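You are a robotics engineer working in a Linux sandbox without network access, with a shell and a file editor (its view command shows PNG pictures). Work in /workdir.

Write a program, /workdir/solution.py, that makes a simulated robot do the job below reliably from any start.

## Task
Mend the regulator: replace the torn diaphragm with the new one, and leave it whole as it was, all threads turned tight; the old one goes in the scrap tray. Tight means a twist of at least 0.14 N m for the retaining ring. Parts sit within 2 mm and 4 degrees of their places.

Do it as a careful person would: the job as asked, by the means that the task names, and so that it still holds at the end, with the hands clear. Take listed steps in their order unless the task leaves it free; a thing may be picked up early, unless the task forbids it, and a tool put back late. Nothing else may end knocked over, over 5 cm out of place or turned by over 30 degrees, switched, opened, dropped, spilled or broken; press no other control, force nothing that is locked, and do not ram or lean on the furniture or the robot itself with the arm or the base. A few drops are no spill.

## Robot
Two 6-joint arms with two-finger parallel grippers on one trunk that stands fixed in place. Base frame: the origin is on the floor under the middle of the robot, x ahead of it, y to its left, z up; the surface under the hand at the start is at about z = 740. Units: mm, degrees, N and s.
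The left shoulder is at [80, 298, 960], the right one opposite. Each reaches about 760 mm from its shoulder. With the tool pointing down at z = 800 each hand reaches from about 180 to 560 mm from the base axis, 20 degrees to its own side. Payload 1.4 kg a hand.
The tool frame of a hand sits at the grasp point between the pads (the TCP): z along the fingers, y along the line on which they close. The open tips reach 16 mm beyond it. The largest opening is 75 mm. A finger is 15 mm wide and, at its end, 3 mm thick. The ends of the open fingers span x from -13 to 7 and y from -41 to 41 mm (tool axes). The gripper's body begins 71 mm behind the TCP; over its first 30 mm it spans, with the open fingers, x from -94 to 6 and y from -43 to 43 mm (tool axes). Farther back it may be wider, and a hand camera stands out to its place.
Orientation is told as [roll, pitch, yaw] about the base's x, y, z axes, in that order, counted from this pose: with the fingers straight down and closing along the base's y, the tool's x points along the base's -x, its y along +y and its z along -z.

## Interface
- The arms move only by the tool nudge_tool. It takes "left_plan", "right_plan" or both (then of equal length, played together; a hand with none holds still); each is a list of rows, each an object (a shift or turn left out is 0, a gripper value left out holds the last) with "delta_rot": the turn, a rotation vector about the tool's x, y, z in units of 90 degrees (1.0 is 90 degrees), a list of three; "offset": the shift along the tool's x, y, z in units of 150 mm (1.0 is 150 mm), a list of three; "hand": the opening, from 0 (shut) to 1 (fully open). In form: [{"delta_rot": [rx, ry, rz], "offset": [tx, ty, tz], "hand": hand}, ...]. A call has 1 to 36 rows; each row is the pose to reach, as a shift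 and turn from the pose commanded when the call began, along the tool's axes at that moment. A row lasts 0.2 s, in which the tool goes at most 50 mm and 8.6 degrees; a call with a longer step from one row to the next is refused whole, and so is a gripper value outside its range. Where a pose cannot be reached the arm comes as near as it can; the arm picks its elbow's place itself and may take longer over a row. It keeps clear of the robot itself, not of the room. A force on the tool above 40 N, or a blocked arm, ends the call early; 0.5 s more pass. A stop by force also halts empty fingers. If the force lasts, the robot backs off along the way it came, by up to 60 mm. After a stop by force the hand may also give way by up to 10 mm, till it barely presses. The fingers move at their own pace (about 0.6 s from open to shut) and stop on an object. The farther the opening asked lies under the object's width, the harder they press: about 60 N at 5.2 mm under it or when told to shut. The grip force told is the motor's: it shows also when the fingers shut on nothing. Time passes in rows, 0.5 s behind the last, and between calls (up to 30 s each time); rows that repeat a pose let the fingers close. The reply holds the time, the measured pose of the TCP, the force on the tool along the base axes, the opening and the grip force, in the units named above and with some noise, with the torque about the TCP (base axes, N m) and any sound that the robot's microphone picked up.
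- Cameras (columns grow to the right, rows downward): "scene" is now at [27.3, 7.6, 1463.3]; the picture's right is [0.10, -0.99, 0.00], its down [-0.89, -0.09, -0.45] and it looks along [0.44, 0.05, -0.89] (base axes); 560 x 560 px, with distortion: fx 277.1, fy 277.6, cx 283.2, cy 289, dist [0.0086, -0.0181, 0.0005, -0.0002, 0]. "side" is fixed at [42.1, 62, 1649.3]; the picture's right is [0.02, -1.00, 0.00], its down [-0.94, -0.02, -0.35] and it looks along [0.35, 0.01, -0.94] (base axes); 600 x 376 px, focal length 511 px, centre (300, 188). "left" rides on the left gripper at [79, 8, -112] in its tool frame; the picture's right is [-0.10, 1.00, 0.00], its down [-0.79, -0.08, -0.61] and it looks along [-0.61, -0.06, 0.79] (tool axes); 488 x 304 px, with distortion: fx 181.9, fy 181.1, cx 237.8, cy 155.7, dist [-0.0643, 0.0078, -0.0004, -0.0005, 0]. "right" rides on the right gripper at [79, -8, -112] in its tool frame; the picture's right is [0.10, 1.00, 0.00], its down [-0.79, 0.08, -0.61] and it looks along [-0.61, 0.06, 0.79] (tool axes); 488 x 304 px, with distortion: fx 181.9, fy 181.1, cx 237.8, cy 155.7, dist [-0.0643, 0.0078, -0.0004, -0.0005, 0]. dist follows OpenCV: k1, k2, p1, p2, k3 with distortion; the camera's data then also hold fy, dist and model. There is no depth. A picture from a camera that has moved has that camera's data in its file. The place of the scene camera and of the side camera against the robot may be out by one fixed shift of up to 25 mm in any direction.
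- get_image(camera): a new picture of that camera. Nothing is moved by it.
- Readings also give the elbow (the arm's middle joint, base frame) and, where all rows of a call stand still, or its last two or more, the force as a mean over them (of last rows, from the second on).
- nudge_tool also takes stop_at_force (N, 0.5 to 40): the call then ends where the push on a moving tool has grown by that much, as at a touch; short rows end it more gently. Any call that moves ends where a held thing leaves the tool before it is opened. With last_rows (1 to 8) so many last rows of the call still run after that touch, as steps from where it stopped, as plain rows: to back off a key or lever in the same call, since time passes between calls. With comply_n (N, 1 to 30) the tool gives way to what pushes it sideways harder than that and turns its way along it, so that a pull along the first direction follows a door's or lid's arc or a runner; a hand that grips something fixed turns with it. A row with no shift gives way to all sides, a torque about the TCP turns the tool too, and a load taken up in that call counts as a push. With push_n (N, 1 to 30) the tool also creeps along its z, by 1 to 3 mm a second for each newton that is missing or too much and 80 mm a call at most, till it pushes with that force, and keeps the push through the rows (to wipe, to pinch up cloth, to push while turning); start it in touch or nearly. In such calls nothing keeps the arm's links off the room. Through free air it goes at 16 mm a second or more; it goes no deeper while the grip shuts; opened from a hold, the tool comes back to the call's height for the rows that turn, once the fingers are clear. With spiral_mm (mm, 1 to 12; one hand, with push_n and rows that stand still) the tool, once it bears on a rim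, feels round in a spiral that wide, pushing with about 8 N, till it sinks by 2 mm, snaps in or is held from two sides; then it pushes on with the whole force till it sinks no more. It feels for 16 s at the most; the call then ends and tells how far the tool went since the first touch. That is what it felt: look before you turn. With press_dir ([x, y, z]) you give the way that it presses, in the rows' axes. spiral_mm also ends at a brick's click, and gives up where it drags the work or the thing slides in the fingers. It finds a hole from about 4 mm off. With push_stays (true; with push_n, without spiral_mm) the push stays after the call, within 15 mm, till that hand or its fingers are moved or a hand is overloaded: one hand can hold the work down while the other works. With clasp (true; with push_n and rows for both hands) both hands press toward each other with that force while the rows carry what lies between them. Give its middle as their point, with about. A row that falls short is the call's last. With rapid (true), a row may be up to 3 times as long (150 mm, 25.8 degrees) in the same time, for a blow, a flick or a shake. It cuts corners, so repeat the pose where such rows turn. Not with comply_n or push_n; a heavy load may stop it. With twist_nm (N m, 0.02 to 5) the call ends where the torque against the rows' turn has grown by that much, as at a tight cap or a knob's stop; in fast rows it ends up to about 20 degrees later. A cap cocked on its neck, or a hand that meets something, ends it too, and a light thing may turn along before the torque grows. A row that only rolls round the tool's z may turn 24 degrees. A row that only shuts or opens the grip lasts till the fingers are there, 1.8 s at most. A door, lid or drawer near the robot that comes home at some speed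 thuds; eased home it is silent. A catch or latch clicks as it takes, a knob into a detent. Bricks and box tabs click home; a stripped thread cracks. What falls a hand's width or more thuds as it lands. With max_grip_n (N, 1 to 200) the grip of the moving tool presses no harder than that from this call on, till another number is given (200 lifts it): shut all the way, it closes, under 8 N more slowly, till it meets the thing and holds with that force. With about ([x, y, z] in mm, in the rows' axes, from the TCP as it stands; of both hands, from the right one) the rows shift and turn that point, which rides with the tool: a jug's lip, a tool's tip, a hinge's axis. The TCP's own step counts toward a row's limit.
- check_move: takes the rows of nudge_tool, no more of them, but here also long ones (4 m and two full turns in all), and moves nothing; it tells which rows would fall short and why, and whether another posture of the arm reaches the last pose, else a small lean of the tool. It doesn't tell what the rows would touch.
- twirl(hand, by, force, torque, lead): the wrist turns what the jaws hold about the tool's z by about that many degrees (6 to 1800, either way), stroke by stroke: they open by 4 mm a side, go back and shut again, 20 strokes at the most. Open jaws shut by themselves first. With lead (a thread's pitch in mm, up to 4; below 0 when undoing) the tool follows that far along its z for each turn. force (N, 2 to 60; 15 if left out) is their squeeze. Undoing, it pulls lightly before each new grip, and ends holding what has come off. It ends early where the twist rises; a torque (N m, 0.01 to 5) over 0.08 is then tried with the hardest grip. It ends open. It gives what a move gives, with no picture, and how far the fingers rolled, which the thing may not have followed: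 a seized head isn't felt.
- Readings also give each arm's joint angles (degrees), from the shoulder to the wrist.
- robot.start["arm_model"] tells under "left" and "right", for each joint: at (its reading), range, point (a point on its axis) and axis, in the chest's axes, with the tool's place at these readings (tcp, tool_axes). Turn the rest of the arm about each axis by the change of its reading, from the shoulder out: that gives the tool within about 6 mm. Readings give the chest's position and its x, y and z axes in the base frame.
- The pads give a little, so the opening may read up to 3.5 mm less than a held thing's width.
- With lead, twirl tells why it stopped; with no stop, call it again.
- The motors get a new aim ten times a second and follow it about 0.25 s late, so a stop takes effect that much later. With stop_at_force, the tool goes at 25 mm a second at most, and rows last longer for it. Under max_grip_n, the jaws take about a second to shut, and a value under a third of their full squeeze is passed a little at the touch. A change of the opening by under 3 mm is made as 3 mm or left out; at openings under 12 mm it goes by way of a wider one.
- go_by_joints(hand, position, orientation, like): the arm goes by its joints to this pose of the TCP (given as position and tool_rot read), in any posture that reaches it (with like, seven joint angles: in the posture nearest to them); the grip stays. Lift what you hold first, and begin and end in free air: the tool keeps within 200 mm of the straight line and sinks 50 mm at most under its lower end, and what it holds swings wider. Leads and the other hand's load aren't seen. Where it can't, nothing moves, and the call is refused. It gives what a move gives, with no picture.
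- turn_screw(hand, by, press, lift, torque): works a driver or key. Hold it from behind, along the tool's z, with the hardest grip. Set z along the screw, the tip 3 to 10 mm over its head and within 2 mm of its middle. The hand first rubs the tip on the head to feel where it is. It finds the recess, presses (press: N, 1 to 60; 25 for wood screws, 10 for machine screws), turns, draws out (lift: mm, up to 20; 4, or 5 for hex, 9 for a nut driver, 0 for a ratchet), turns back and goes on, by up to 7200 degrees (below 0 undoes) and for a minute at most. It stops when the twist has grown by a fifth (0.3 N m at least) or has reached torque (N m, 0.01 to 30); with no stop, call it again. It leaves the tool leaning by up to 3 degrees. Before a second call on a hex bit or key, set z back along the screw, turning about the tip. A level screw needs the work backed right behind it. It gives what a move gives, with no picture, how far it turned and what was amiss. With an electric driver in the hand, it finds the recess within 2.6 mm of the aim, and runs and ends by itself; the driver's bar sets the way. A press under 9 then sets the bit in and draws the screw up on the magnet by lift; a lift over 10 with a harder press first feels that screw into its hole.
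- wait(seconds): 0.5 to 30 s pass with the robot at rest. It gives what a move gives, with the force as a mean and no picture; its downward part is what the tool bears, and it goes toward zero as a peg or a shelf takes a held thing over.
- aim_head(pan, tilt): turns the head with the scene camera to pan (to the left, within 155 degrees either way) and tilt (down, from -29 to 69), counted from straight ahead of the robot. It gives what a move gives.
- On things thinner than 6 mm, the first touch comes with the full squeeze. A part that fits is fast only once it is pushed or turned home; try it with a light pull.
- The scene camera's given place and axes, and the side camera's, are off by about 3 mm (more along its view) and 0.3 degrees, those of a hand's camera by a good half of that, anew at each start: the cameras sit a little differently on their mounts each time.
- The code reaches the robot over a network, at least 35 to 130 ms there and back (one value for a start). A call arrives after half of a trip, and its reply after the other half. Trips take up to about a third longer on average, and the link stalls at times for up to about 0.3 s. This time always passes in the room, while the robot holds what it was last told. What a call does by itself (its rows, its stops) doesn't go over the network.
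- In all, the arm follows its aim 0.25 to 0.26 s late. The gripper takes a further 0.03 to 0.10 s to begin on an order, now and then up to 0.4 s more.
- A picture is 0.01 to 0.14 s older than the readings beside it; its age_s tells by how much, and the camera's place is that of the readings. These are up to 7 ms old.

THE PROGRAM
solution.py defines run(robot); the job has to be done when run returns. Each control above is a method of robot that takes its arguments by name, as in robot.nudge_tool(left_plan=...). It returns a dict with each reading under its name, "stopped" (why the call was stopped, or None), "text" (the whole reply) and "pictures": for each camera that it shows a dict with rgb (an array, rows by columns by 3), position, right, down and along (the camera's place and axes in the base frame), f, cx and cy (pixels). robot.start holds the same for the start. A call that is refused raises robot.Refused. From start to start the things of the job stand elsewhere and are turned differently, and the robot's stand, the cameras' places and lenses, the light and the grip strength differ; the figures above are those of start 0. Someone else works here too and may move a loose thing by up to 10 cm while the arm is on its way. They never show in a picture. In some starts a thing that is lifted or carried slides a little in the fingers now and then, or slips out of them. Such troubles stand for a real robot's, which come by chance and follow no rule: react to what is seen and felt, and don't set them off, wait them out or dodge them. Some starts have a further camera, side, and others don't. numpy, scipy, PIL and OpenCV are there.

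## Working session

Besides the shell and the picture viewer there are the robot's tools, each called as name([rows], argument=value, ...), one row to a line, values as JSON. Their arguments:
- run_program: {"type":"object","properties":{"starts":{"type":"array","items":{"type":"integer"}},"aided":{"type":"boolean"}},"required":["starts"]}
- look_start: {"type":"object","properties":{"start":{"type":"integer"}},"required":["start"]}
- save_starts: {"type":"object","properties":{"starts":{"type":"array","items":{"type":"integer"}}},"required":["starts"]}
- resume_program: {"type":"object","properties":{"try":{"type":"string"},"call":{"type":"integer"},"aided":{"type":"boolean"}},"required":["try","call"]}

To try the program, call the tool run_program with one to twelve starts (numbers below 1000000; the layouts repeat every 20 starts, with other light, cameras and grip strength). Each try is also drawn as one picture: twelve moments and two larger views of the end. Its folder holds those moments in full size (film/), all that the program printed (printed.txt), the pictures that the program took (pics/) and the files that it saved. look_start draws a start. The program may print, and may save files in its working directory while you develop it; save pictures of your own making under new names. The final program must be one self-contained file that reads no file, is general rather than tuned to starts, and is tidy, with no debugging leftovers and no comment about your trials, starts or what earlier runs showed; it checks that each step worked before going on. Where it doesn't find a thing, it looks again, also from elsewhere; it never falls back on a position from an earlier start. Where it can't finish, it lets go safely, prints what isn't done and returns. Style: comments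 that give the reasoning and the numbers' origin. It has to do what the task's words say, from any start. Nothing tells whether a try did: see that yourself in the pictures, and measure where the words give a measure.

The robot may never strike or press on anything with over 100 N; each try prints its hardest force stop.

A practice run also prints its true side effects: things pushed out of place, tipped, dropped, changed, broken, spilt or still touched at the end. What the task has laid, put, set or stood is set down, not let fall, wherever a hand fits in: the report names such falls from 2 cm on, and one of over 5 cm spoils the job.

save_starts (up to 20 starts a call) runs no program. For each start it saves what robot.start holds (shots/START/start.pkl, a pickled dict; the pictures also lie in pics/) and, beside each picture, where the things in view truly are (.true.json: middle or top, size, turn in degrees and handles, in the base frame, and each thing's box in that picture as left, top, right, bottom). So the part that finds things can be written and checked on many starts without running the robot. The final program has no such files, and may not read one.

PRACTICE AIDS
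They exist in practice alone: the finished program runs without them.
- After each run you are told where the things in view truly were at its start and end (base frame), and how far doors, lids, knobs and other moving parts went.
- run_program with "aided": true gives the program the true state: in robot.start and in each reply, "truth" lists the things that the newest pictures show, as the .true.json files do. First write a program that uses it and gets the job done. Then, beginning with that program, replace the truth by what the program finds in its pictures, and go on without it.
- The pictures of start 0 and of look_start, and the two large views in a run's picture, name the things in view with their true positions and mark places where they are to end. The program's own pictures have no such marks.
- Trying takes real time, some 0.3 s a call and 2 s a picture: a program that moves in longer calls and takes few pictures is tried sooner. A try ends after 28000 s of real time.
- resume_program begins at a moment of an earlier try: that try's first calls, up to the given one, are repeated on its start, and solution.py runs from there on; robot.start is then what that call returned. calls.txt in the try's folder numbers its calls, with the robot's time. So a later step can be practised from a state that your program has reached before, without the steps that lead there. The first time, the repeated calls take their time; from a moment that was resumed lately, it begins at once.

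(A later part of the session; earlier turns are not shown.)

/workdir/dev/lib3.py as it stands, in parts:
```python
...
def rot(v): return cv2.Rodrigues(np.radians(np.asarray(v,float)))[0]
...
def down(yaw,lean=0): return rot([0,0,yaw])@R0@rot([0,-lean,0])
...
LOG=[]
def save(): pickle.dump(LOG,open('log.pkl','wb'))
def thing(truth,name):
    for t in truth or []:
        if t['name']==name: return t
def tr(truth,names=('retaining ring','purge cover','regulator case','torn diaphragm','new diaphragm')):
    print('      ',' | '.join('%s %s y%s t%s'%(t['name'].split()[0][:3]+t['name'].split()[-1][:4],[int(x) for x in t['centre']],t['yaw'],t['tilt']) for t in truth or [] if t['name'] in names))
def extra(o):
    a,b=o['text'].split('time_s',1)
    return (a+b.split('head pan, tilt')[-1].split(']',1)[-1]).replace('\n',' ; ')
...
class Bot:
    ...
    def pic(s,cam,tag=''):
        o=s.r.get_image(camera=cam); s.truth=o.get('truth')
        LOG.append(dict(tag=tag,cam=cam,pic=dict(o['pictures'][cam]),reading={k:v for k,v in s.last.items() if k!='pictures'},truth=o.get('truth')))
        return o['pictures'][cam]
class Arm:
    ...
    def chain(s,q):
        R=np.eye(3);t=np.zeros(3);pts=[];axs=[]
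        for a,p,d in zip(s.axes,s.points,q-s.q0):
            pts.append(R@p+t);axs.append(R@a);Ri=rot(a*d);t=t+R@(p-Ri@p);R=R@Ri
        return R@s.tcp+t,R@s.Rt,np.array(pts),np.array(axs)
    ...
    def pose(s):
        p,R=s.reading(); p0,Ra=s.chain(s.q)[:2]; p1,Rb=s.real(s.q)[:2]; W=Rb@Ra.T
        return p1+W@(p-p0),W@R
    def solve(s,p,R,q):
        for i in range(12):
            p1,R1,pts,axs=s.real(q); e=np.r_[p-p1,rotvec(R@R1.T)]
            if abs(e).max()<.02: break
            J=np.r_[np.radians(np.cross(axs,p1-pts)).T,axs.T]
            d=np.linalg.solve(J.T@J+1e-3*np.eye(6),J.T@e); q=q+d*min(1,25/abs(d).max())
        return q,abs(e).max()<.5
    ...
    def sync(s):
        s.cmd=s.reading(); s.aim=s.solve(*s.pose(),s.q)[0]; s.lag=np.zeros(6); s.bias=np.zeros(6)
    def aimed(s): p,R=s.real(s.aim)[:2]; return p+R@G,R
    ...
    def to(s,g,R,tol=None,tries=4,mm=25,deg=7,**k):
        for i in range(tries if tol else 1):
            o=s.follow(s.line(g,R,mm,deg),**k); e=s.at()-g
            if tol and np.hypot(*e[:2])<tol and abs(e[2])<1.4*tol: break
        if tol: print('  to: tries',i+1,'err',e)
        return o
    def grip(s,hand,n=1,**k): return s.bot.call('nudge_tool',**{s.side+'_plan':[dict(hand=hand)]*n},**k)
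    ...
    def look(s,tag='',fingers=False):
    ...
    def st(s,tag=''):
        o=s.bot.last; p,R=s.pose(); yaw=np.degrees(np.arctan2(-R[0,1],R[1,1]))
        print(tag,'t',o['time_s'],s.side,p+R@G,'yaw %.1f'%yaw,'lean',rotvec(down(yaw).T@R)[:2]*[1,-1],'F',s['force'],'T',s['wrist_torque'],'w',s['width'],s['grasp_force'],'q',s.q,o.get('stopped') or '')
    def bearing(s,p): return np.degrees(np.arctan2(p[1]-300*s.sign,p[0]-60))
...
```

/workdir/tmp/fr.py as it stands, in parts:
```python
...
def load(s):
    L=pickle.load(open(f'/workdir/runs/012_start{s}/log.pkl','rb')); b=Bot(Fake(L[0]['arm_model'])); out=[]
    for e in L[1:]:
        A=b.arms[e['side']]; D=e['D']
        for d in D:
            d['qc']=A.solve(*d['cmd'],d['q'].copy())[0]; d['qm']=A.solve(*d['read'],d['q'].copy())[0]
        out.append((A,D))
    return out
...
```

resume_program(try="runs/013_start0", call=276, aided=true)

```text
start 0: the program ran to its end; ended at 361 s after 70 calls; force stops 0; side effects: ss ring is still touched; picture: runs/014_start0/film.png
truly, at the start (base frame, mm): new diaphragm middle [325.0, 205.0, 771.0], turned 90.0 degrees; purge cover middle [380.0, 70.0, 792.0], turned -90.0 degrees; retaining ring middle [380.0, 70.0, 785.0], turned -90.0 degrees; scrap top [410.0, -125.0, 755.0], turned -90.0 degrees; scrap tray middle [410.0, -125.0, 765.0], turned -90.0 degrees; regulator case middle [363.0, 68.0, 769.0], turned -90.0 degrees; regulator job board middle [355.0, 70.0, 752.0], turned -90.0 degrees; regulator leaflet middle [645.0, 73.0, 873.0], turned -94.0 degrees
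truly, at the end (base frame, mm): new diaphragm middle [381.0, 65.0, 785.0], turned 72.0 degrees; purge cover middle [381.0, 66.0, 792.0], turned -86.0 degrees; retaining ring middle [381.0, 66.0, 789.0], turned -28.0 degrees; torn diaphragm middle [407.0, -124.0, 761.0], turned -106.0 degrees; scrap top [410.0, -125.0, 755.0], turned -90.0 degrees; regulator case middle [364.0, 63.0, 769.0], turned -91.0 degrees; regulator job board middle [355.0, 70.0, 752.0], turned -90.0 degrees; scrap tray middle [410.0, -125.0, 765.0], turned -90.0 degrees; regulator leaflet middle [645.0, 73.0, 873.0], turned -94.0 degrees; blue hose middle [502.0, -355.0, 744.0]; red hose middle [502.0, -473.0, 744.0]; blue hose plug middle [608.0, -387.0, 747.0], turned -90.0 degrees; blue hose plug middle [608.0, -323.0, 747.0], turned -90.0 degrees; red hose plug middle [608.0, -441.0, 747.0], turned -90.0 degrees; red hose plug middle [608.0, -505.0, 747.0], turned -90.0 degrees; green hose plug middle [608.0, -559.0, 747.0], turned -90.0 degrees
61  66.53 798.48] yaw 52.0 lean [ 0.08 13.  ] F [ 0.5 -0.7  0.3] T [0.01 0.02 0.01] w 57.1 59.9 q [ 34.5  37.6  94.   50.2 101.3  86.8] 
look left z798 n 149 med 0.18 change [-0.51 -0.79  0.44] [-0.06  0.03 -0.06]
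       newdiap [381, 66, 785] y71.0 t0 | purcove [381, 66, 792] y-87.0 t0 | retring [380, 65, 795] y-27.0 t0 | tordiap [407, -124, 761] y-106.0 t0 | regcase [364, 63, 769] y-91.0 t0
z794 t 357.8 left [380.44  65.89 797.19] yaw 51.8 lean [ 0.16 12.94] F [ 0.1 -0.4  3. ] T [ 0.02 -0.04 -0.03] w 57.1 60.0 q [ 34.4  37.7  94.3  49.7 101.3  86.7] 
look left z794 n 147 med 0.13 change [-0.03 -0.32 -0.31] [-0.    0.01 -0.03]
       newdiap [381, 66, 785] y71.0 t0 | purcove [381, 66, 792] y-87.0 t0 | retring [380, 65, 794] y-27.0 t0 | tordiap [407, -124, 761] y-106.0 t0 | regcase [364, 63, 769] y-91.0 t0
z790 t 358.7 left [380.6   65.82 796.55] yaw 51.8 lean [ 0.15 13.04] F [-1.   0.3  7.9] T [ 0.06 -0.21  0.02] w 57.1 59.7 q [ 34.4  37.8  94.3  49.6 101.3  86.6] 
look left z790 n 147 med 0.13 change [-0.02 -0.28  0.01] [-0.02  0.01 -0.02]
       newdiap [381, 66, 786] y71.0 t0 | purcove [381, 66, 792] y-87.0 t0 | retring [380, 65, 794] y-28.0 t0 | tordiap [407, -124, 761] y-106.0 t0 | regcase [364, 63, 769] y-91.0 t0
z786 t 359.6 left [381.14  65.51 791.18] yaw 51.8 lean [ 0.34 13.11] F [-0.2  0.6  4.7] T [0.07 0.05 0.01] w 57.1 60.1 q [ 34.4  38.3  94.9  48.3 101.4  86.6] 
look left z786 n 145 med 0.11 change [ 0.19 -0.14  0.07] [-0.01 -0.03 -0.  ]
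       newdiap [381, 65, 785] y72.0 t0 | purcove [380, 66, 792] y-86.0 t0 | retring [381, 66, 789] y-27.0 t0 | tordiap [407, -124, 761] y-106.0 t0 | regcase [364, 63, 769] y-91.0 t0
z782 t 360.5 left [381.52  65.59 791.31] yaw 51.8 lean [ 0.35 13.12] F [-0.5  0.3  5.5] T [0.03 0.   0.01] w 57.1 59.7 q [ 34.4  38.3  94.9  48.3 101.4  86.6] 
look left z782 n 144 med 0.13 change [-0.   -0.13 -0.11] [-0.01  0.02 -0.01]
       newdiap [381, 65, 785] y72.0 t0 | purcove [381, 66, 792] y-86.0 t0 | retring [381, 66, 789] y-27.0 t0 | tordiap [407, -124, 761] y-106.0 t0 | regcase [364, 63, 769] y-91.0 t0
z778 t 361.4 left [381.64  65.57 790.99] yaw 51.6 lean [ 0.34 13.12] F [-0.7 -0.6  9. ] T [ 0.08 -0.01  0.02] w 57.1 60.4 q [ 34.3  38.3  94.9  48.3 101.4  86.4] 
look left z778 n 144 med 0.10 change [-0.05 -0.1  -0.03] [-0.    0.02 -0.01]
       newdiap [381, 65, 785] y72.0 t0 | purcove [381, 66, 792] y-86.0 t0 | retring [381, 66, 789] y-28.0 t0 | tordiap [407, -124, 761] y-106.0 t0 | regcase [364, 63, 769] y-91.0 t0
```

```bash
cd /workdir; cut -c1-200 runs/014_start0/printed.txt | head -120; tail -4 runs/014_start0/calls.txt
```

```text
  fingers n 30 med 0.18 [-0.33 -0.66  0.49  0.05  0.01  0.05]
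look left cal n 171 med 0.05 change [-0.97 -0.68  6.48] [-0.31 -2.71 -0.16]
  fingers n 35 med 0.25 [-0.46 -0.67  0.67  0.02 -0.01  0.06]
look left cal n 127 med 0.06 change [-2.11 -3.26 -2.53] [-0.02 -0.57 -0.31]
  fingers n 32 med 0.47 [-0.55 -0.66  0.8   0.04  0.06  0.06]
look left cal n 131 med 0.06 change [ 0.42 -0.15  1.13] [-0.06 -0.16 -0.07]
  fingers n 33 med 0.18 [-0.52 -0.65  0.7   0.03  0.07  0.07]
look left cal n 149 med 0.07 change [ 0.36  0.5  -0.36] [ 0.08 -0.   -0.04]
over cover t 322.6 left [334.4  -28.67 821.02] yaw -36.0 lean [-0.23 12.98] F [-3.2  3.2 -0.2] T [-0.04 -0.01  0.  ] w 54.0 0.0 q [48.4 39.8 85.3 45.1 91.4 12.8] 
look left over cover n 105 med 0.06 change [ 3.59  1.51 -1.12] [0.17 0.14 0.37]
       newdiap [381, 66, 785] y72.0 t0 | purcove [335, -29, 761] y-86.0 t0 | retring [419, 176, 758] y-116.0 t0 | tordiap [407, -124, 761] y-106.0 t0 | regcase [364, 64, 769] y-90.0 t0
  to: tries 4 err [-0.7   1.24 -2.29]
near t 326.0 left [334.3  -27.76 782.71] yaw -36.1 lean [ 0.03 12.65] F [0.3 1.  0.6] T [-0.02 -0.01 -0.02] w 45.1 0.0 q [48.6 42.8 89.1 38.3 91.  12.7] 
look left near n 95 med 0.06 change [ 0.02  0.54 -0.06] [ 0.16 -0.04 -0.13]
       newdiap [381, 66, 785] y72.0 t0 | purcove [335, -29, 761] y-86.0 t0 | retring [419, 176, 758] y-116.0 t0 | tordiap [407, -124, 761] y-106.0 t0 | regcase [364, 64, 769] y-90.0 t0
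  to: tries 1 err [ 0.12 -0.75  0.13]
at t 327.5 left [335.12 -29.75 766.13] yaw -36.3 lean [-0.03 13.07] F [ 0.1 -0.3  1.1] T [ 0.03  0.06 -0.03] w 45.1 0.0 q [48.7 44.7 90.1 34.9 91.  12.7] 
look left at n 91 med 0.05 change [0.22 0.06 0.03] [ 0.03 -0.03 -0.04]
       newdiap [381, 66, 785] y72.0 t0 | purcove [335, -29, 761] y-86.0 t0 | retring [419, 176, 758] y-116.0 t0 | tordiap [407, -124, 761] y-106.0 t0 | regcase [364, 64, 769] y-90.0 t0
grip t 329.8 left [335.56 -29.41 765.53] yaw -36.1 lean [ 0.15 12.98] F [0.4 0.5 0.4] T [ 0.   -0.02 -0.01] w 27.2 14.6 q [48.6 44.7 90.2 34.8 90.8 12.8] 
look left grip n 101 med 0.07 change [-0.29 -0.04 -0.04] [ 0.01  0.03 -0.04]
       newdiap [381, 66, 785] y72.0 t0 | purcove [334, -30, 761] y-86.0 t0 | retring [419, 176, 758] y-116.0 t0 | tordiap [407, -124, 761] y-106.0 t0 | regcase [364, 64, 769] y-90.0 t0
up t 331.9 left [335.75 -30.03 814.7 ] yaw -36.2 lean [ 0.18 13.22] F [-0.4 -0.2 -0.5] T [0.01 0.   0.01] w 27.2 14.7 q [48.6 39.8 86.6 43.1 90.8 12.7] 
look left up n 109 med 0.05 change [-0.04  0.18 -0.67] [0.05 0.06 0.03]
       newdiap [381, 66, 785] y72.0 t0 | purcove [335, -30, 809] y-86.0 t0 | retring [419, 176, 758] y-116.0 t0 | tordiap [407, -124, 761] y-106.0 t0 | regcase [364, 64, 769] y-90.0 t0
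  to: tries 2 err [0.39 0.14 0.05]
over case t 334.4 left [381.39  66.14 815.05] yaw -35.9 lean [-0.1  13.11] F [ 0.3 -0.9 -0.2] T [ 0.01  0.01 -0.01] w 27.2 14.9 q [34.7 33.8 96.6 39.1 88.1 -0.5] 
look left over case n 131 med 0.07 change [0.35 0.32 0.16] [ 0.02 -0.06  0.03]
       newdiap [381, 66, 785] y72.0 t0 | purcove [381, 65, 811] y-86.0 t0 | retring [419, 176, 758] y-116.0 t0 | tordiap [407, -124, 761] y-106.0 t0 | regcase [364, 64, 769] y-90.0 t0
  to: tries 1 err [-0.15  0.02  0.52]
near case t 335.3 left [380.85  66.02 807.52] yaw -36.3 lean [-0.04 12.77] F [0.5 0.  0.3] T [0.06 0.01 0.04] w 27.2 15.4 q [34.7 34.7 97.1 38.  87.9 -0.8] 
look left near case n 129 med 0.07 change [ 0.52 -0.09  0.52] [-0.05 -0.08  0.07]
       newdiap [381, 66, 785] y72.0 t0 | purcove [380, 65, 804] y-87.0 t0 | retring [419, 176, 758] y-116.0 t0 | tordiap [407, -124, 761] y-106.0 t0 | regcase [364, 64, 769] y-90.0 t0
z800 t 336.1 left [381.04  66.13 801.13] yaw -36.2 lean [-0.05 13.06] F [-2.3  2.3  1. ] T [0.05 0.01 0.03] w 27.2 15.3 q [34.7 35.3 98.  36.4 87.9 -0.8] 
look left z800 n 120 med 0.07 change [0.11 0.01 0.23] [-0.   -0.03 -0.01]
       newdiap [381, 66, 786] y72.0 t0 | purcove [380, 65, 797] y-86.0 t0 | retring [419, 176, 758] y-116.0 t0 | tordiap [407, -124, 761] y-106.0 t0 | regcase [364, 64, 769] y-90.0 t0
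z796 t 337.0 left [382.14  65.96 800.63] yaw -36.2 lean [-0.06 13.38] F [-0.2 -0.1  2.5] T [-0.05  0.    0.04] w 27.2 15.4 q [34.7 35.3 98.2 35.9 87.9 -1. ] 
look left z796 n 108 med 0.08 change [-0.09 -0.1   0.07] [-0.01  0.02 -0.02]
       newdiap [381, 66, 785] y72.0 t0 | purcove [381, 65, 796] y-87.0 t0 | retring [419, 176, 758] y-116.0 t0 | tordiap [407, -124, 761] y-106.0 t0 | regcase [364, 64, 769] y-90.0 t0
z792 t 337.9 left [381.86  65.55 800.49] yaw -36.3 lean [-0.04 13.36] F [-0.9  0.3  6.2] T [-0.07 -0.01  0.02] w 27.2 15.2 q [34.7 35.2 98.2 35.9 87.9 -0.9] 
look left z792 n 108 med 0.05 change [0.14 0.09 0.07] [-0.   -0.    0.01]
       newdiap [381, 66, 785] y72.0 t0 | purcove [381, 65, 796] y-87.0 t0 | retring [419, 176, 758] y-116.0 t0 | tordiap [407, -124, 761] y-106.0 t0 | regcase [364, 64, 769] y-90.0 t0
z788 t 338.8 left [381.93  65.6  798.79] yaw -36.3 lean [-0.04 13.56] F [-0.6  0.   2.1] T [0.04 0.04 0.01] w 27.2 15.0 q [34.7 35.3 98.6 35.2 87.9 -0.9] 
look left z788 n 97 med 0.05 change [ 0.15  0.06 -0.06] [-0.01 -0.    0.03]
       newdiap [381, 66, 785] y71.0 t0 | purcove [381, 65, 794] y-87.0 t1 | retring [419, 176, 758] y-116.0 t0 | tordiap [407, -124, 761] y-106.0 t0 | regcase [364, 63, 769] y-91.0 t0
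open t 340.7 left [381.42  65.45 799.28] yaw -36.3 lean [-0.02 13.47] F [-0.5  0.5 -0.2] T [ 0.01 -0.03 -0.02] w 45.1 0.1 q [34.8 35.3 98.5 35.5 87.9 -1. ] 
look left open n 110 med 0.09 change [-0.01  0.37 -0.34] [0.05 0.04 0.05]
       newdiap [381, 66, 785] y71.0 t0 | purcove [381, 66, 792] y-87.0 t0 | retring [419, 176, 758] y-116.0 t0 | tordiap [407, -124, 761] y-106.0 t0 | regcase [364, 63, 769] y-91.0 t0
cover in t 341.8 left [380.32  65.4  830.62] yaw -36.3 lean [-0.04 13.34] F [ 1.2 -0.1 -0.3] T [ 0.   -0.05 -0.07] w 45.1 0.0 q [34.9 32.2 95.6 41.6 87.9 -0.9] 
look left cover in n 141 med 0.06 change [ 0.68  0.84 -0.39] [ 0.06 -0.02  0.17]
       newdiap [381, 66, 785] y71.0 t0 | purcove [381, 66, 792] y-87.0 t0 | retring [419, 176, 758] y-116.0 t0 | tordiap [407, -124, 761] y-106.0 t0 | regcase [364, 63, 769] y-91.0 t0
over ring t 343.5 left [418.03 175.28 830.53] yaw -36.1 lean [ 0.02 13.02] F [ 3.2 -1.3  0. ] T [ 0.04 -0.01  0.04] w 75.0 0.1 q [ 18.2  29.3 100.   41.   84.1 -16.9] 
look left over ring n 96 med 0.07 change [ 0.79 -1.33  0.23] [-0.16 -0.08  0.05]
       newdiap [381, 66, 785] y71.0 t0 | purcove [381, 66, 792] y-87.0 t0 | retring [419, 176, 758] y-116.0 t0 | tordiap [407, -124, 761] y-106.0 t0 | regcase [364, 63, 769] y-91.0 t0
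  to: tries 1 err [ 0.43 -0.32  0.21]
near t 344.6 left [419.43 175.68 785.21] yaw -36.1 lean [ 0.19 12.92] F [-0.2 -0.6  1. ] T [ 0.02  0.04 -0.03] w 75.0 0.0 q [ 17.8  34.4 103.6  32.6  84.2 -17.2] 
look left near n 87 med 0.09 change [1.14 0.72 0.86] [-0.11 -0.17  0.25]
       newdiap [381, 66, 785] y71.0 t0 | purcove [381, 66, 792] y-87.0 t0 | retring [419, 176, 758] y-116.0 t0 | tordiap [407, -124, 761] y-106.0 t0 | regcase [364, 63, 769] y-91.0 t0
  to: tries 1 err [-0.23 -0.14  0.92]
at t 346.3 left [418.77 175.86 760.92] yaw -36.4 lean [ 0.08 13.04] F [-0.4  0.1  0.5] T [ 0.07 -0.01  0.01] w 75.0 0.0 q [ 18.1  37.3 105.5  27.7  84.2 -17.5] 
look left at n 65 med 0.17 change [ 0.26  0.17 -0.02] [-0.08 -0.01  0.11]
       newdiap [381, 66, 785] y71.0 t0 | purcove [381, 66, 792] y-87.0 t0 | retring [419, 176, 758] y-116.0 t0 | tordiap [407, -124, 761] y-106.0 t0 | regcase [364, 63, 769] y-91.0 t0
grip t 347.9 left [419.52 175.81 760.56] yaw -36.3 lean [ 0.14 13.33] F [-1.1 -0.4  1.9] T [ 0.07 -0.03  0.  ] w 57.1 60.0 q [ 18.   37.3 105.6  27.4  84.2 -17.4] 
look left grip n 64 med 0.11 change [0.07 0.01 0.04] [-0.   -0.01  0.01]
       newdiap [381, 66, 785] y71.0 t0 | purcove [381, 66, 792] y-87.0 t0 | retring [419, 176, 758] y-116.0 t0 | tordiap [407, -124, 761] y-106.0 t0 | regcase [364, 63, 769] y-91.0 t0
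up t 350.2 left [418.86 175.47 819.16] yaw -36.3 lean [ 0.23 13.16] F [-0.3 -0.6 -0.8] T [ 0.01 -0.03 -0.01] w 57.1 59.9 q [ 18.1  30.5 101.2  38.7  84.2 -17.4] 
look left up n 77 med 0.06 change [0.58 0.38 0.27] [-0.01 -0.07  0.09]
       newdiap [381, 66, 785] y71.0 t0 | purcove [381, 66, 792] y-87.0 t0 | retring [419, 176, 815] y-116.0 t0 | tordiap [407, -124, 761] y-106.0 t0 | regcase [364, 63, 769] y-91.0 t0
  to: tries 2 err [ 0.69 -0.14 -0.46]
over case t 355.1 left [381.69  65.86 819.54] yaw 52.0 lean [-0.18 13.1 ] F [-1.   0.4 -0.4] T [0.02 0.03 0.03] w 57.1 59.9 q [ 34.7  36.4  91.   54.7 101.4  87.3] 
look left over case n 160 med 0.12 change [ 1.38 -1.37  0.26] [-0.19 -0.3   0.48]
       newdiap [381, 66, 785] y71.0 t0 | purcove [381, 66, 792] y-87.0 t0 | retring [382, 64, 816] y-27.0 t0 | tordiap [407, -124, 761] y-106.0 t0 | regcase [364, 63, 769] y-91.0 t0
  to: tries 1 err [ 0.23 -0.05  0.62]
near case t 356.0 left [381.23  65.95 806.62] yaw 51.9 lean [-0.04 12.97] F [ 0.4 -0.4  0. ] T [ 0.02  0.02 -0.01] w 57.1 60.0 q [ 34.5  37.2  92.8  52.  101.2  86.7] 
look left near case n 155 med 0.13 change [ 0.17 -0.11 -0.07] [0.06 0.01 0.02]
       newdiap [381, 66, 785] y71.0 t0 | purcove [381, 66, 792] y-87.0 t0 | retring [380, 65, 803] y-27.0 t1 | tordiap [407, -124, 761] y-106.0 t0 | regcase [364, 63, 769] y-91.0 t0
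z798 t 356.9 left [380.61  66.53 798.48] yaw 52.0 lean [ 0.08 13.  ] F [ 0.5 -0.7  0.3] T [0.01 0.02 0.01] w 57.1 59.9 q [ 34.5  37.6  94.   50.2 101.3  86.8] 
look left z798 n 149 med 0.18 change [-0.51 -0.79  0.44] [-0.06  0.03 -0.06]
       newdiap [381, 66, 785] y71.0 t0 | purcove [381, 66, 792] y-87.0 t0 | retring [380, 65, 795] y-27.0 t0 | tordiap [407, -124, 761] y-106.0 t0 | regcase [364, 63, 769] y-91.0 t0
z794 t 357.8 left [380.44  65.89 797.19] yaw 51.8 lean [ 0.16 12.94] F [ 0.1 -0.4  3. ] T [ 0.02 -0.04 -0.03] w 57.1 60.0 q [ 34.4  37.7  94.3  49.7 101.3  86.7] 
look left z794 n 147 med 0.13 change [-0.03 -0.32 -0.31] [-0.    0.01 -0.03]
       newdiap [381, 66, 785] y71.0 t0 | purcove [381, 66, 792] y-87.0 t0 | retring [380, 65, 794] y-27.0 t0 | tordiap [407, -124, 761] y-106.0 t0 | regcase [364, 63, 769] y-91.0 t0
z790 t 358.7 left [380.6   65.82 796.55] yaw 51.8 lean [ 0.15 13.04] F [-1.   0.3  7.9] T [ 0.06 -0.21  0.02] w 57.1 59.7 q [ 34.4  37.8  94.3  49.6 101.3  86.6] 
look left z790 n 147 med 0.13 change [-0.02 -0.28  0.01] [-0.02  0.01 -0.02]
       newdiap [381, 66, 786] y71.0 t0 | purcove [381, 66, 792] y-87.0 t0 | retring [380, 65, 794] y-28.0 t0 | tordiap [407, -124, 761] y-106.0 t0 | regcase [364, 63, 769] y-91.0 t0
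z786 t 359.6 left [381.14  65.51 791.18] yaw 51.8 lean [ 0.34 13.11] F [-0.2  0.6  4.7] T [0.07 0.05 0.01] w 57.1 60.1 q [ 34.4  38.3  94.9  48.3 101.4  86.6] 
look left z786 n 145 med 0.11 change [ 0.19 -0.14  0.07] [-0.01 -0.03 -0.  ]
       newdiap [381, 65, 785] y72.0 t0 | purcove [380, 66, 792] y-86.0 t0 | retring [381, 66, 789] y-27.0 t0 | tordiap [407, -124, 761] y-106.0 t0 | regcase [364, 63, 769] y-91.0 t0
z782 t 360.5 left [381.52  65.59 791.31] yaw 51.8 lean [ 0.35 13.12] F [-0.5  0.3  5.5] T [0.03 0.   0.01] w 57.1 59.7 q [ 34.4  38.3  94.9  48.3 101.4  86.6] 
look left z782 n 144 med 0.13 change [-0.   -0.13 -0.11] [-0.01  0.02 -0.01]
       newdiap [381, 65, 785] y72.0 t0 | purcove [381, 66, 792] y-86.0 t0 | retring [381, 66, 789] y-27.0 t0 | tordiap [407, -124, 761] y-106.0 t0 | regcase [364, 63, 769] y-91.0 t0
z778 t 361.4 left [381.64  65.57 790.99] yaw 51.6 lean [ 0.34 13.12] F [-0.7 -0.6  9. ] T [ 0.08 -0.01  0.02] w 57.1 60.4 q [ 34.3  38.3  94.9  48.3 101.4  86.4] 
look left z778 n 144 med 0.10 change [-0.05 -0.1  -0.03] [-0.    0.02 -0.01]
       newdiap [381, 65, 785] y72.0 t0 | purcove [381, 66, 792] y-86.0 t0 | retring [381, 66, 789] y-28.0 t0 | tordiap [407, -124, 761] y-106.0 t0 | regcase [364, 63, 769] y-91.0 t0
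343 360.5 s nudge_tool
344 360.6 s get_image
345 361.4 s nudge_tool
346 361.4 s get_image
```

```bash
cd /workdir; cat > dev/e14.py <<'E'
def run(robot):
    b=Bot(robot); LOG.append(dict(arm_model=robot.start['arm_model'],cam=None)); T=b.left
    e=pickle.load(open('/workdir/runs/014_start0/log.pkl','rb'))[-1]; T.x,T.P,b.board=e['x'],e['P'],e['board']; T.sync()
    def P(n): return np.array(thing(b.truth,n)['centre'])
    def see(tag): T.st(tag); T.look(tag); tr(b.truth,('retaining ring','regulator case'))
    g,R=T.aimed(); T.cmd=(T.cmd[0]-13*UP,T.cmd[1]); T.aim=T.solve(g-13*UP-R@G,R,T.q)[0]
    see('start'); c=g.copy(); be=T.bearing(c)
    def at(p,z,yaw,**k): T.to([p[0],p[1],z],down(be+yaw,13),**k)
    for k in range(7):
        z=T.at()[2]
        at(c,z-(16 if k<4 else 25),88,free=False,mm=6)
        for yaw in (44,0,-44,-88): at(c,z-(16 if k<4 else 25),yaw,free=False,deg=8); see('turn %d %d'%(k,yaw))
        g=T.at(); at(g,g[2],-88,free=False,mm=6); T.grip(1); at(g,815,-88,mm=8); see('up')
        if abs(thing(b.truth,'regulator case')['yaw']+91)>15: break
        c=P('retaining ring'); at(c,815,0); at(c,815,88); T.look(); at(c,c[2]+2,88,tol=1,mm=8); T.grip(0); c=T.at()
    save()
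E
cat dev/lib3.py dev/e14.py > solution.py
```

```text
(no output)
```

resume_program(try="runs/014_start0", call=345, aided=true)

```text
start 0: the program ran to its end; ended at 488 s after 108 calls; force stops 0; side effects: none; picture: runs/015_start0/film.png
truly, at the start (base frame, mm): new diaphragm middle [325.0, 205.0, 771.0], turned 90.0 degrees; purge cover middle [380.0, 70.0, 792.0], turned -90.0 degrees; retaining ring middle [380.0, 70.0, 785.0], turned -90.0 degrees; scrap top [410.0, -125.0, 755.0], turned -90.0 degrees; scrap tray middle [410.0, -125.0, 765.0], turned -90.0 degrees; regulator case middle [363.0, 68.0, 769.0], turned -90.0 degrees; regulator job board middle [355.0, 70.0, 752.0], turned -90.0 degrees; regulator leaflet middle [645.0, 73.0, 873.0], turned -94.0 degrees
truly, at the end (base frame, mm): new diaphragm middle [379.0, 52.0, 785.0], turned -85.0 degrees; purge cover middle [379.0, 52.0, 792.0], turned 117.0 degrees; retaining ring middle [379.0, 51.0, 785.0], turned -2.0 degrees; torn diaphragm middle [407.0, -124.0, 761.0], turned -106.0 degrees; scrap top [410.0, -125.0, 755.0], turned -90.0 degrees; regulator case middle [394.0, 60.0, 769.0], turned 113.0 degrees; regulator job board middle [355.0, 70.0, 752.0], turned -90.0 degrees; scrap tray middle [410.0, -125.0, 765.0], turned -90.0 degrees; regulator leaflet middle [645.0, 73.0, 873.0], turned -94.0 degrees; blue hose middle [502.0, -355.0, 744.0]; red hose middle [502.0, -473.0, 744.0]; blue hose plug middle [608.0, -387.0, 747.0], turned -90.0 degrees; blue hose plug middle [608.0, -323.0, 747.0], turned -90.0 degrees; red hose plug middle [608.0, -441.0, 747.0], turned -90.0 degrees; red hose plug middle [608.0, -505.0, 747.0], turned -90.0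 degrees; green hose plug middle [608.0, -559.0, 747.0], turned -90.0 degrees
ok left turn 4 -44 n 95 med 0.06 change [0.23 0.5  0.5 ] [ 0.05 -0.04  0.1 ]
       retring [381, 67, 785] y-143.0 t0 | regcase [364, 69, 769] y-105.0 t0
turn 4 -88 t 461.6 left [381.52  66.56 786.05] yaw -123.4 lean [-0.14 12.86] F [ 0.  -0.2 12.3] T [-0.09  0.07  0.04] w 57.7 59.4 q [ 34.9  38.8  94.9  48.2  75.2 -88.1] 
look left turn 4 -88 n 109 med 0.08 change [-0.01  0.6  -0.24] [-0.    0.1   0.22]
       retring [382, 67, 785] y173.0 t0 | regcase [364, 69, 769] y-105.0 t0
up t 465.6 left [380.53  65.52 814.93] yaw -124.4 lean [ 0.01 12.85] F [ 1.   0.2 -1.3] T [-0.01 -0.01 -0.01] w 74.8 0.0 q [ 35.2  36.1  92.2  54.1  75.4 -89.1] 
look left up n 144 med 0.08 change [ 0.26  0.55 -0.61] [ 0.07  0.   -0.  ]
       retring [381, 67, 785] y172.0 t0 | regcase [364, 70, 769] y-106.0 t0
look left  n 160 med 0.09 change [-0.11 -0.4  -0.24] [-0.06  0.02  0.03]
  to: tries 1 err [-0.77  0.5   0.65]
turn 5 44 t 478.5 left [375.2   67.41 786.9 ] yaw 8.5 lean [-0.03 12.06] F [-1.7 -0.7  8.8] T [0.08 0.02 0.12] w 57.4 60.0 q [34.5 36.4 99.1 38.2 96.7 42.9] 
look left turn 5 44 n 79 med 0.07 change [ 0.14 -0.45  0.19] [-0.07 -0.03 -0.04]
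       retring [375, 68, 785] y129.0 t0 | regcase [360, 75, 769] y-124.0 t0
turn 5 0 t 480.4 left [378.75  68.07 787.25] yaw -34.9 lean [ 0.   12.94] F [-1.8 -0.1 12.6] T [0.07 0.04 0.27] w 57.4 59.8 q [ 34.6  35.7 100.6  33.3  88.3   0.2] 
look left turn 5 0 n 96 med 0.07 change [0.31 1.   0.23] [ 0.12 -0.06  0.1 ]
       retring [378, 69, 785] y86.0 t0 | regcase [371, 84, 769] y-161.0 t0
turn 5 -44 t 482.2 left [386.06  61.3  786.83] yaw -78.6 lean [-0.61 14.75] F [-0.4  0.7 12. ] T [-0.01  0.13  0.13] w 57.4 59.2 q [ 34.7  36.9  98.5  35.9  78.3 -42.7] 
look left turn 5 -44 n 104 med 0.07 change [-0.02  0.16  0.3 ] [-0.04  0.04  0.1 ]
       retring [386, 60, 785] y43.0 t0 | regcase [390, 77, 769] y157.0 t0
turn 5 -88 t 484.1 left [378.98  50.81 786.82] yaw -123.7 lean [-1.57 16.21] F [-4.4 -0.4 10.4] T [0.11 0.22 0.08] w 57.4 59.0 q [ 35.4  38.7  95.   46.7  71.9 -88. ] 
look left turn 5 -88 n 128 med 0.15 change [-1.84 -1.47  0.38] [-0.26  0.27 -0.16]
       retring [376, 48, 785] y-2.0 t1 | regcase [391, 57, 769] y112.0 t1
up t 488.2 left [376.57  48.51 814.85] yaw -124.0 lean [ 0.06 13.16] F [ 1.2  0.2 -0.3] T [0.01 0.04 0.  ] w 75.0 0.1 q [ 37.1  37.4  90.1  54.3  75.3 -86.4] 
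look left up n 146 med 0.10 change [ 0.98  1.31 -0.94] [ 0.16 -0.05  0.11]
       retring [379, 51, 785] y-2.0 t0 | regcase [394, 60, 769] y113.0 t0
```

```bash
cd /workdir; grep -v "^look" runs/015_start0/printed.txt | cut -c1-150 | paste - - | cut -c1-260 | head -80
```

```text
start t 361.4 left [381.68  65.68 790.96] yaw 51.6 lean [ 0.32 13.1 ] F [-1.2 -0.1  7.5] T [0.1  0.02 0.05] w 57.1 59.3 q [ 34.3  38.3  94.9  48.3 101	       retring [381, 66, 789] y-28.0 t0 | regcase [364, 63, 769] y-91.0 t0
turn 0 44 t 364.1 left [382.19  65.1  791.26] yaw 7.7 lean [ 0.67 13.26] F [ 0.8 -0.3  9.3] T [0.22 0.09 0.05] w 57.1 59.8 q [34.3 36.3 98.5 37.5 96.8	       retring [381, 66, 788] y-71.0 t0 | regcase [364, 63, 769] y-91.0 t0
turn 0 0 t 366.0 left [380.62  63.92 790.55] yaw -35.8 lean [ 0.11 13.56] F [-2.3  0.7  7. ] T [0.16 0.15 0.03] w 57.1 59.7 q [34.8 35.8 99.8 33.5 88.	       retring [381, 66, 788] y-115.0 t0 | regcase [364, 63, 769] y-91.0 t0
turn 0 -44 t 367.9 left [381.2   65.24 789.82] yaw -79.5 lean [-0.08 13.33] F [-2.1  0.6  8.9] T [0.12 0.17 0.07] w 57.1 60.2 q [ 34.9  36.6  98.2  38	       retring [381, 65, 788] y-159.0 t0 | regcase [364, 63, 769] y-92.0 t0
turn 0 -88 t 369.9 left [380.46  65.42 789.93] yaw -123.4 lean [ 0.16 13.1 ] F [-3.3  1.9  8.6] T [0.1  0.12 0.06] w 57.1 60.1 q [ 35.1  38.7  94.4  4	       retring [381, 65, 788] y158.0 t0 | regcase [364, 63, 769] y-92.0 t0
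up t 373.6 left [380.27  65.74 812.85] yaw -124.1 lean [ 0.16 13.16] F [-0.1 -0.2 -0.6] T [-0.05 -0.02 -0.01] w 75.0 0.1 q [ 35.1  36.4  92.4  53.7  7	       retring [380, 66, 788] y157.0 t0 | regcase [363, 64, 769] y-92.0 t0
  to: tries 1 err [-0.59  0.27 -1.11]	turn 1 44 t 386.6 left [379.9   66.02 787.17] yaw 7.9 lean [ 0.02 13.2 ] F [-2.   0.   5.6] T [0.17 0.05 0.07] w 57.7 60.0 q [34.5 36.6 98.9 37.4 97.3
       retring [379, 67, 788] y113.0 t1 | regcase [362, 65, 769] y-92.0 t0	turn 1 0 t 388.5 left [380.43  66.35 787.11] yaw -35.8 lean [-0.49 13.57] F [-1.5  1.3  4.5] T [0.04 0.01 0.05] w 57.7 60.6 q [ 34.9  35.8 100.7  32.5
       retring [379, 67, 787] y69.0 t0 | regcase [362, 65, 769] y-93.0 t0	turn 1 -44 t 390.5 left [379.64  66.14 786.17] yaw -79.5 lean [-0.38 13.13] F [-4.9  2.1  7.9] T [-0.15 -0.1   0.03] w 57.7 59.8 q [ 35.   36.6  99.1 
       retring [379, 67, 787] y25.0 t0 | regcase [362, 65, 769] y-93.0 t0	turn 1 -88 t 392.4 left [379.57  65.67 786.29] yaw -123.7 lean [-0.2  13.03] F [-0.4  1.9  5.7] T [-0.1   0.    0.04] w 57.7 60.3 q [ 35.1  38.6  95.3
       retring [380, 67, 787] y-19.0 t0 | regcase [363, 66, 769] y-95.0 t0	up t 396.0 left [380.22  65.61 814.79] yaw -124.1 lean [-0.23 13.02] F [0.9 0.1 0.4] T [-0.06 -0.02  0.01] w 74.5 0.0 q [ 35.2  35.9  92.6  53.7  75.1
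       retring [380, 67, 787] y-19.0 t0 | regcase [363, 66, 769] y-96.0 t0	  to: tries 4 err [-0.13  0.12 -2.8 ]
turn 2 44 t 411.2 left [379.82  65.87 785.66] yaw 7.4 lean [ 0.16 13.08] F [-0.6  0.7  6.6] T [0.2  0.11 0.07] w 58.0 59.9 q [34.5 36.7 99.  36.9 97. 	       retring [380, 67, 787] y-64.0 t0 | regcase [363, 66, 769] y-96.0 t0
turn 2 0 t 413.1 left [380.    65.64 785.67] yaw -36.1 lean [-0.04 13.42] F [-3.1  1.3  4.9] T [ 0.02 -0.06  0.02] w 58.0 60.0 q [ 34.8  36.  100.5  3	       retring [380, 67, 787] y-107.0 t0 | regcase [363, 66, 769] y-96.0 t0
turn 2 -44 t 415.0 left [380.37  66.38 784.96] yaw -79.6 lean [-0.34 13.07] F [-3.7  2.9  7. ] T [-0.14  0.02  0.09] w 58.0 59.9 q [ 35.   36.8  99.  	       retring [380, 67, 787] y-151.0 t0 | regcase [363, 67, 769] y-96.0 t0
turn 2 -88 t 416.9 left [380.24  66.01 785.1 ] yaw -123.7 lean [-0.13 12.98] F [-2.8  1.5  5. ] T [-0.07  0.11  0.01] w 58.0 60.0 q [ 35.1  38.8  95.2	       retring [380, 67, 786] y165.0 t0 | regcase [363, 66, 769] y-97.0 t0
up t 420.5 left [381.95  64.84 816.5 ] yaw -124.1 lean [-0.37 13.13] F [-0.9  0.6 -1.5] T [0. 0. 0.] w 75.0 0.0 q [ 35.1  35.9  92.2  54.   75.  -88.9	       retring [380, 66, 786] y164.0 t0 | regcase [363, 66, 769] y-98.0 t0
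  to: tries 2 err [-0.25 -0.82  0.68]	turn 3 44 t 433.8 left [381.71  65.65 787.63] yaw 7.9 lean [ 0.35 13.62] F [-0.2 -0.7  6.1] T [0.23 0.13 0.02] w 58.0 60.0 q [34.5 36.4 99.1 36.8 97.4
       retring [381, 66, 787] y120.0 t1 | regcase [364, 66, 769] y-100.0 t1	turn 3 0 t 435.6 left [381.76  64.5  786.94] yaw -35.7 lean [-0.49 13.93] F [0.  0.4 6.8] T [0.06 0.1  0.06] w 58.0 60.2 q [ 34.9  35.8 100.6  32.3  8
       retring [381, 66, 786] y77.0 t0 | regcase [364, 66, 769] y-100.0 t0	turn 3 -44 t 437.5 left [381.79  63.95 786.76] yaw -79.8 lean [-0.67 13.52] F [-2.3  1.3  4.6] T [-0.14  0.04  0.02] w 58.0 59.5 q [ 35.1  36.6  98.8 
       retring [381, 65, 786] y33.0 t0 | regcase [364, 66, 769] y-102.0 t0	turn 3 -88 t 439.4 left [382.59  65.4  786.43] yaw -123.3 lean [-0.69 13.08] F [-3.8  2.1  8.8] T [-0.1   0.19  0.05] w 58.0 59.9 q [ 34.9  38.6  95.2
       retring [382, 64, 786] y-11.0 t0 | regcase [365, 66, 769] y-104.0 t0	up t 443.1 left [383.23  64.5  815.42] yaw -124.3 lean [-0.3  12.64] F [ 0.6 -0.9 -1.1] T [ 0.   -0.03  0.  ] w 75.0 0.1 q [ 35.2  36.4  91.7  54.1  7
       retring [382, 67, 786] y-12.0 t0 | regcase [365, 68, 769] y-105.0 t0	  to: tries 1 err [-0.57  0.46 -0.57]
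turn 4 44 t 455.9 left [381.75  66.29 786.34] yaw 7.5 lean [ 0.04 13.27] F [-2.6  1.3 10.4] T [0.22 0.04 0.05] w 57.7 59.4 q [34.5 36.8 98.7 37.2 97.4	       retring [381, 68, 785] y-56.0 t0 | regcase [364, 69, 769] y-104.0 t0
turn 4 0 t 457.8 left [381.89  65.91 786.26] yaw -35.8 lean [-0.07 13.58] F [-1.4  0.2 12.8] T [0.19 0.04 0.03] w 57.7 59.8 q [ 34.6  36.  100.3  32.7	       retring [381, 68, 785] y-100.0 t0 | regcase [364, 69, 769] y-105.0 t0
turn 4 -44 t 459.7 left [382.33  66.82 785.89] yaw -79.3 lean [-0.11 13.06] F [-2.9  2.2 10.3] T [-0.1  -0.13  0.01] w 57.7 59.7 q [ 34.8  37.   98.4 	       retring [381, 67, 785] y-143.0 t0 | regcase [364, 69, 769] y-105.0 t0
turn 4 -88 t 461.6 left [381.52  66.56 786.05] yaw -123.4 lean [-0.14 12.86] F [ 0.  -0.2 12.3] T [-0.09  0.07  0.04] w 57.7 59.4 q [ 34.9  38.8  94.9	       retring [382, 67, 785] y173.0 t0 | regcase [364, 69, 769] y-105.0 t0
up t 465.6 left [380.53  65.52 814.93] yaw -124.4 lean [ 0.01 12.85] F [ 1.   0.2 -1.3] T [-0.01 -0.01 -0.01] w 74.8 0.0 q [ 35.2  36.1  92.2  54.1  7	       retring [381, 67, 785] y172.0 t0 | regcase [364, 70, 769] y-106.0 t0
  to: tries 1 err [-0.77  0.5   0.65]	turn 5 44 t 478.5 left [375.2   67.41 786.9 ] yaw 8.5 lean [-0.03 12.06] F [-1.7 -0.7  8.8] T [0.08 0.02 0.12] w 57.4 60.0 q [34.5 36.4 99.1 38.2 96.7
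       retring [375, 68, 785] y129.0 t0 | regcase [360, 75, 769] y-124.0 t0	turn 5 0 t 480.4 left [378.75  68.07 787.25] yaw -34.9 lean [ 0.   12.94] F [-1.8 -0.1 12.6] T [0.07 0.04 0.27] w 57.4 59.8 q [ 34.6  35.7 100.6  33.3
       retring [378, 69, 785] y86.0 t0 | regcase [371, 84, 769] y-161.0 t0	turn 5 -44 t 482.2 left [386.06  61.3  786.83] yaw -78.6 lean [-0.61 14.75] F [-0.4  0.7 12. ] T [-0.01  0.13  0.13] w 57.4 59.2 q [ 34.7  36.9  98.5 
       retring [386, 60, 785] y43.0 t0 | regcase [390, 77, 769] y157.0 t0	turn 5 -88 t 484.1 left [378.98  50.81 786.82] yaw -123.7 lean [-1.57 16.21] F [-4.4 -0.4 10.4] T [0.11 0.22 0.08] w 57.4 59.0 q [ 35.4  38.7  95.   4
       retring [376, 48, 785] y-2.0 t1 | regcase [391, 57, 769] y112.0 t1	up t 488.2 left [376.57  48.51 814.85] yaw -124.0 lean [ 0.06 13.16] F [ 1.2  0.2 -0.3] T [0.01 0.04 0.  ] w 75.0 0.1 q [ 37.1  37.4  90.1  54.3  75.3
       retring [379, 51, 785] y-2.0 t0 | regcase [394, 60, 769] y113.0 t0	
```

```bash
cd /workdir; cat > tmp/k.py <<'E'
import sys; sys.path.insert(0,'/workdir/dev')
from lib3 import *
class R: pass
for s in (0,7,12):
    L=pickle.load(open(f'runs/012_start{s}/log.pkl','rb')); r=R(); r.start=pickle.load(open(f'shots/{s}/start.pkl','rb')); b=Bot(r)
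    for e in L[1:]:
        T=b.arms[e['side']]; E=[];Ta=[]
        for i,d in enumerate(e['D']):
            p0,Ra,pts,axs=T.chain(d['q']); p,Rr=d['read']
            q,_=T.solve(d['cmd'][0]-p+p0,d['cmd'][1]@Rr.T@Ra,d['q']); E.append(q-d['q'])
            Ta.append(np.cross(axs,p0-pts)@d['F']/1000+axs@d['T'])
        E=np.array(E);Ta=np.array(Ta)
        ks=[np.polyfit(np.radians(E[:,j]),-Ta[:,j],1) for j in range(6)]
        print(s,e['side'],'K',np.array(ks)[:,0],'corr',np.array([np.corrcoef(E[:,j],-Ta[:,j])[0,1] for j in range(6)]),'tau sd',Ta.std(0),'E sd',E.std(0))
E
python tmp/k.py; grep -n "" runs/015_start0/calls.txt | tail -30
```

```text
0 left K [ 5.16  1.48 42.49 -7.37 -0.97  6.09] corr [ 0.07  0.04  0.38 -0.09 -0.03  0.4 ] tau sd [0.2  0.26 0.49 0.35 0.09 0.04] E sd [0.15 0.37 0.25 0.23 0.15 0.16]
0 right K [-10.13   0.43  50.07 -24.42   5.01   0.68] corr [-0.11  0.01  0.46 -0.36  0.21  0.06] tau sd [0.2  0.26 0.48 0.34 0.08 0.04] E sd [0.12 0.33 0.25 0.29 0.2  0.2 ]
7 left K [ 12.7   -8.67  28.91 -17.91  -1.54   2.48] corr [ 0.17 -0.19  0.29 -0.2  -0.08  0.23] tau sd [0.22 0.27 0.52 0.37 0.1  0.05] E sd [0.17 0.34 0.3  0.24 0.29 0.24]
7 right K [ 12.74  -3.52  37.3  -19.86  -2.68   3.65] corr [ 0.18 -0.09  0.43 -0.3  -0.08  0.31] tau sd [0.2  0.25 0.47 0.34 0.09 0.04] E sd [0.16 0.35 0.31 0.3  0.16 0.21]
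12 left K [  9.7   -5.91  43.   -24.51  -2.03   4.52] corr [ 0.1  -0.14  0.42 -0.29 -0.09  0.39] tau sd [0.2  0.26 0.51 0.36 0.09 0.04] E sd [0.11 0.35 0.28 0.24 0.21 0.2 ]
12 right K [ 11.17 -11.51  43.54 -27.6    0.53   3.11] corr [ 0.13 -0.25  0.49 -0.38  0.02  0.22] tau sd [0.21 0.29 0.55 0.41 0.09 0.04] E sd [0.14 0.36 0.36 0.32 0.24 0.18]
424:424 455.9 s nudge_tool
425:425 456.0 s get_image
426:426 457.8 s nudge_tool
427:427 457.9 s get_image
428:428 459.7 s nudge_tool
429:429 459.8 s get_image
430:430 461.6 s nudge_tool
431:431 461.7 s get_image
432:432 463.3 s nudge_tool
433:433 464.3 s nudge_tool
434:434 465.6 s nudge_tool
435:435 465.7 s get_image
436:436 468.9 s nudge_tool
437:437 472.1 s nudge_tool
438:438 472.2 s get_image
439:439 473.6 s nudge_tool
440:440 475.1 s nudge_tool
441:441 476.7 s nudge_tool
442:442 478.5 s nudge_tool
443:443 478.5 s get_image
444:444 480.4 s nudge_tool
445:445 480.4 s get_image
446:446 482.2 s nudge_tool
447:447 482.3 s get_image
448:448 484.1 s nudge_tool
449:449 484.2 s get_image
450:450 485.8 s nudge_tool
451:451 486.8 s nudge_tool
452:452 488.2 s nudge_tool
453:453 488.2 s get_image
```

```bash
cd /workdir; cat > dev/e15.py <<'E'
def run(robot):
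    b=Bot(robot); LOG.append(dict(arm_model=robot.start['arm_model'],cam=None)); T=b.left
    e=pickle.load(open('/workdir/runs/015_start0/log.pkl','rb'))[-8]; T.x,T.P,b.board=e['x'],e['P'],e['board']; T.sync()
    def P(n): return np.array(thing(b.truth,n)['centre'])
    def see(tag): T.st(tag); T.look(tag); tr(b.truth,('retaining ring','regulator case'))
    see('start'); c=P('retaining ring'); be=T.bearing(c); D=[]
    def at(p,z,yaw,lean=13,roll=0,**k): return T.to([p[0],p[1],z],down(be+yaw,lean)@rot([roll,0,0]),**k)
    def rec(tag):
        T.grip(0,n=4); T.st(tag); D.append(dict(qc=T.aim+T.lag+T.bias,q=T.q,qs=T.solve(*T.pose(),T.q)[0],F=T['force'],T=T['wrist_torque'],jac=T.chain(T.q)))
    at(c,815,0); T.look(); at(c,787,0,tol=1,mm=8); T.grip(0); c=T.at(); rec('grip')
    for d in (10,20,30,40,55,40): at(c,c[2]-d,0,free=False,mm=6); rec('d%d'%d)
    for dx,dy,ln,ro in ((5,0,13,0),(-5,0,13,0),(0,5,13,0),(0,-5,13,0),(0,0,15,0),(0,0,11,0),(0,0,13,2),(0,0,13,-2),(0,0,13,0)):
        at(c+[dx,dy,0],c[2]-40,0,ln,ro,free=False,mm=6); rec('%d %d %d %d'%(dx,dy,ln,ro))
    see('pressed')
    for y in range(-4,-60,-4): at(c,c[2]-50,y,free=False,mm=6); rec('yaw %d'%y); b.pic('left'); tr(b.truth,('retaining ring','regulator case')); print(extra(b.last))
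    LOG.append(dict(D=D)); save()
E
cat dev/lib3.py dev/e15.py > solution.py
```

```text
(no output)
```

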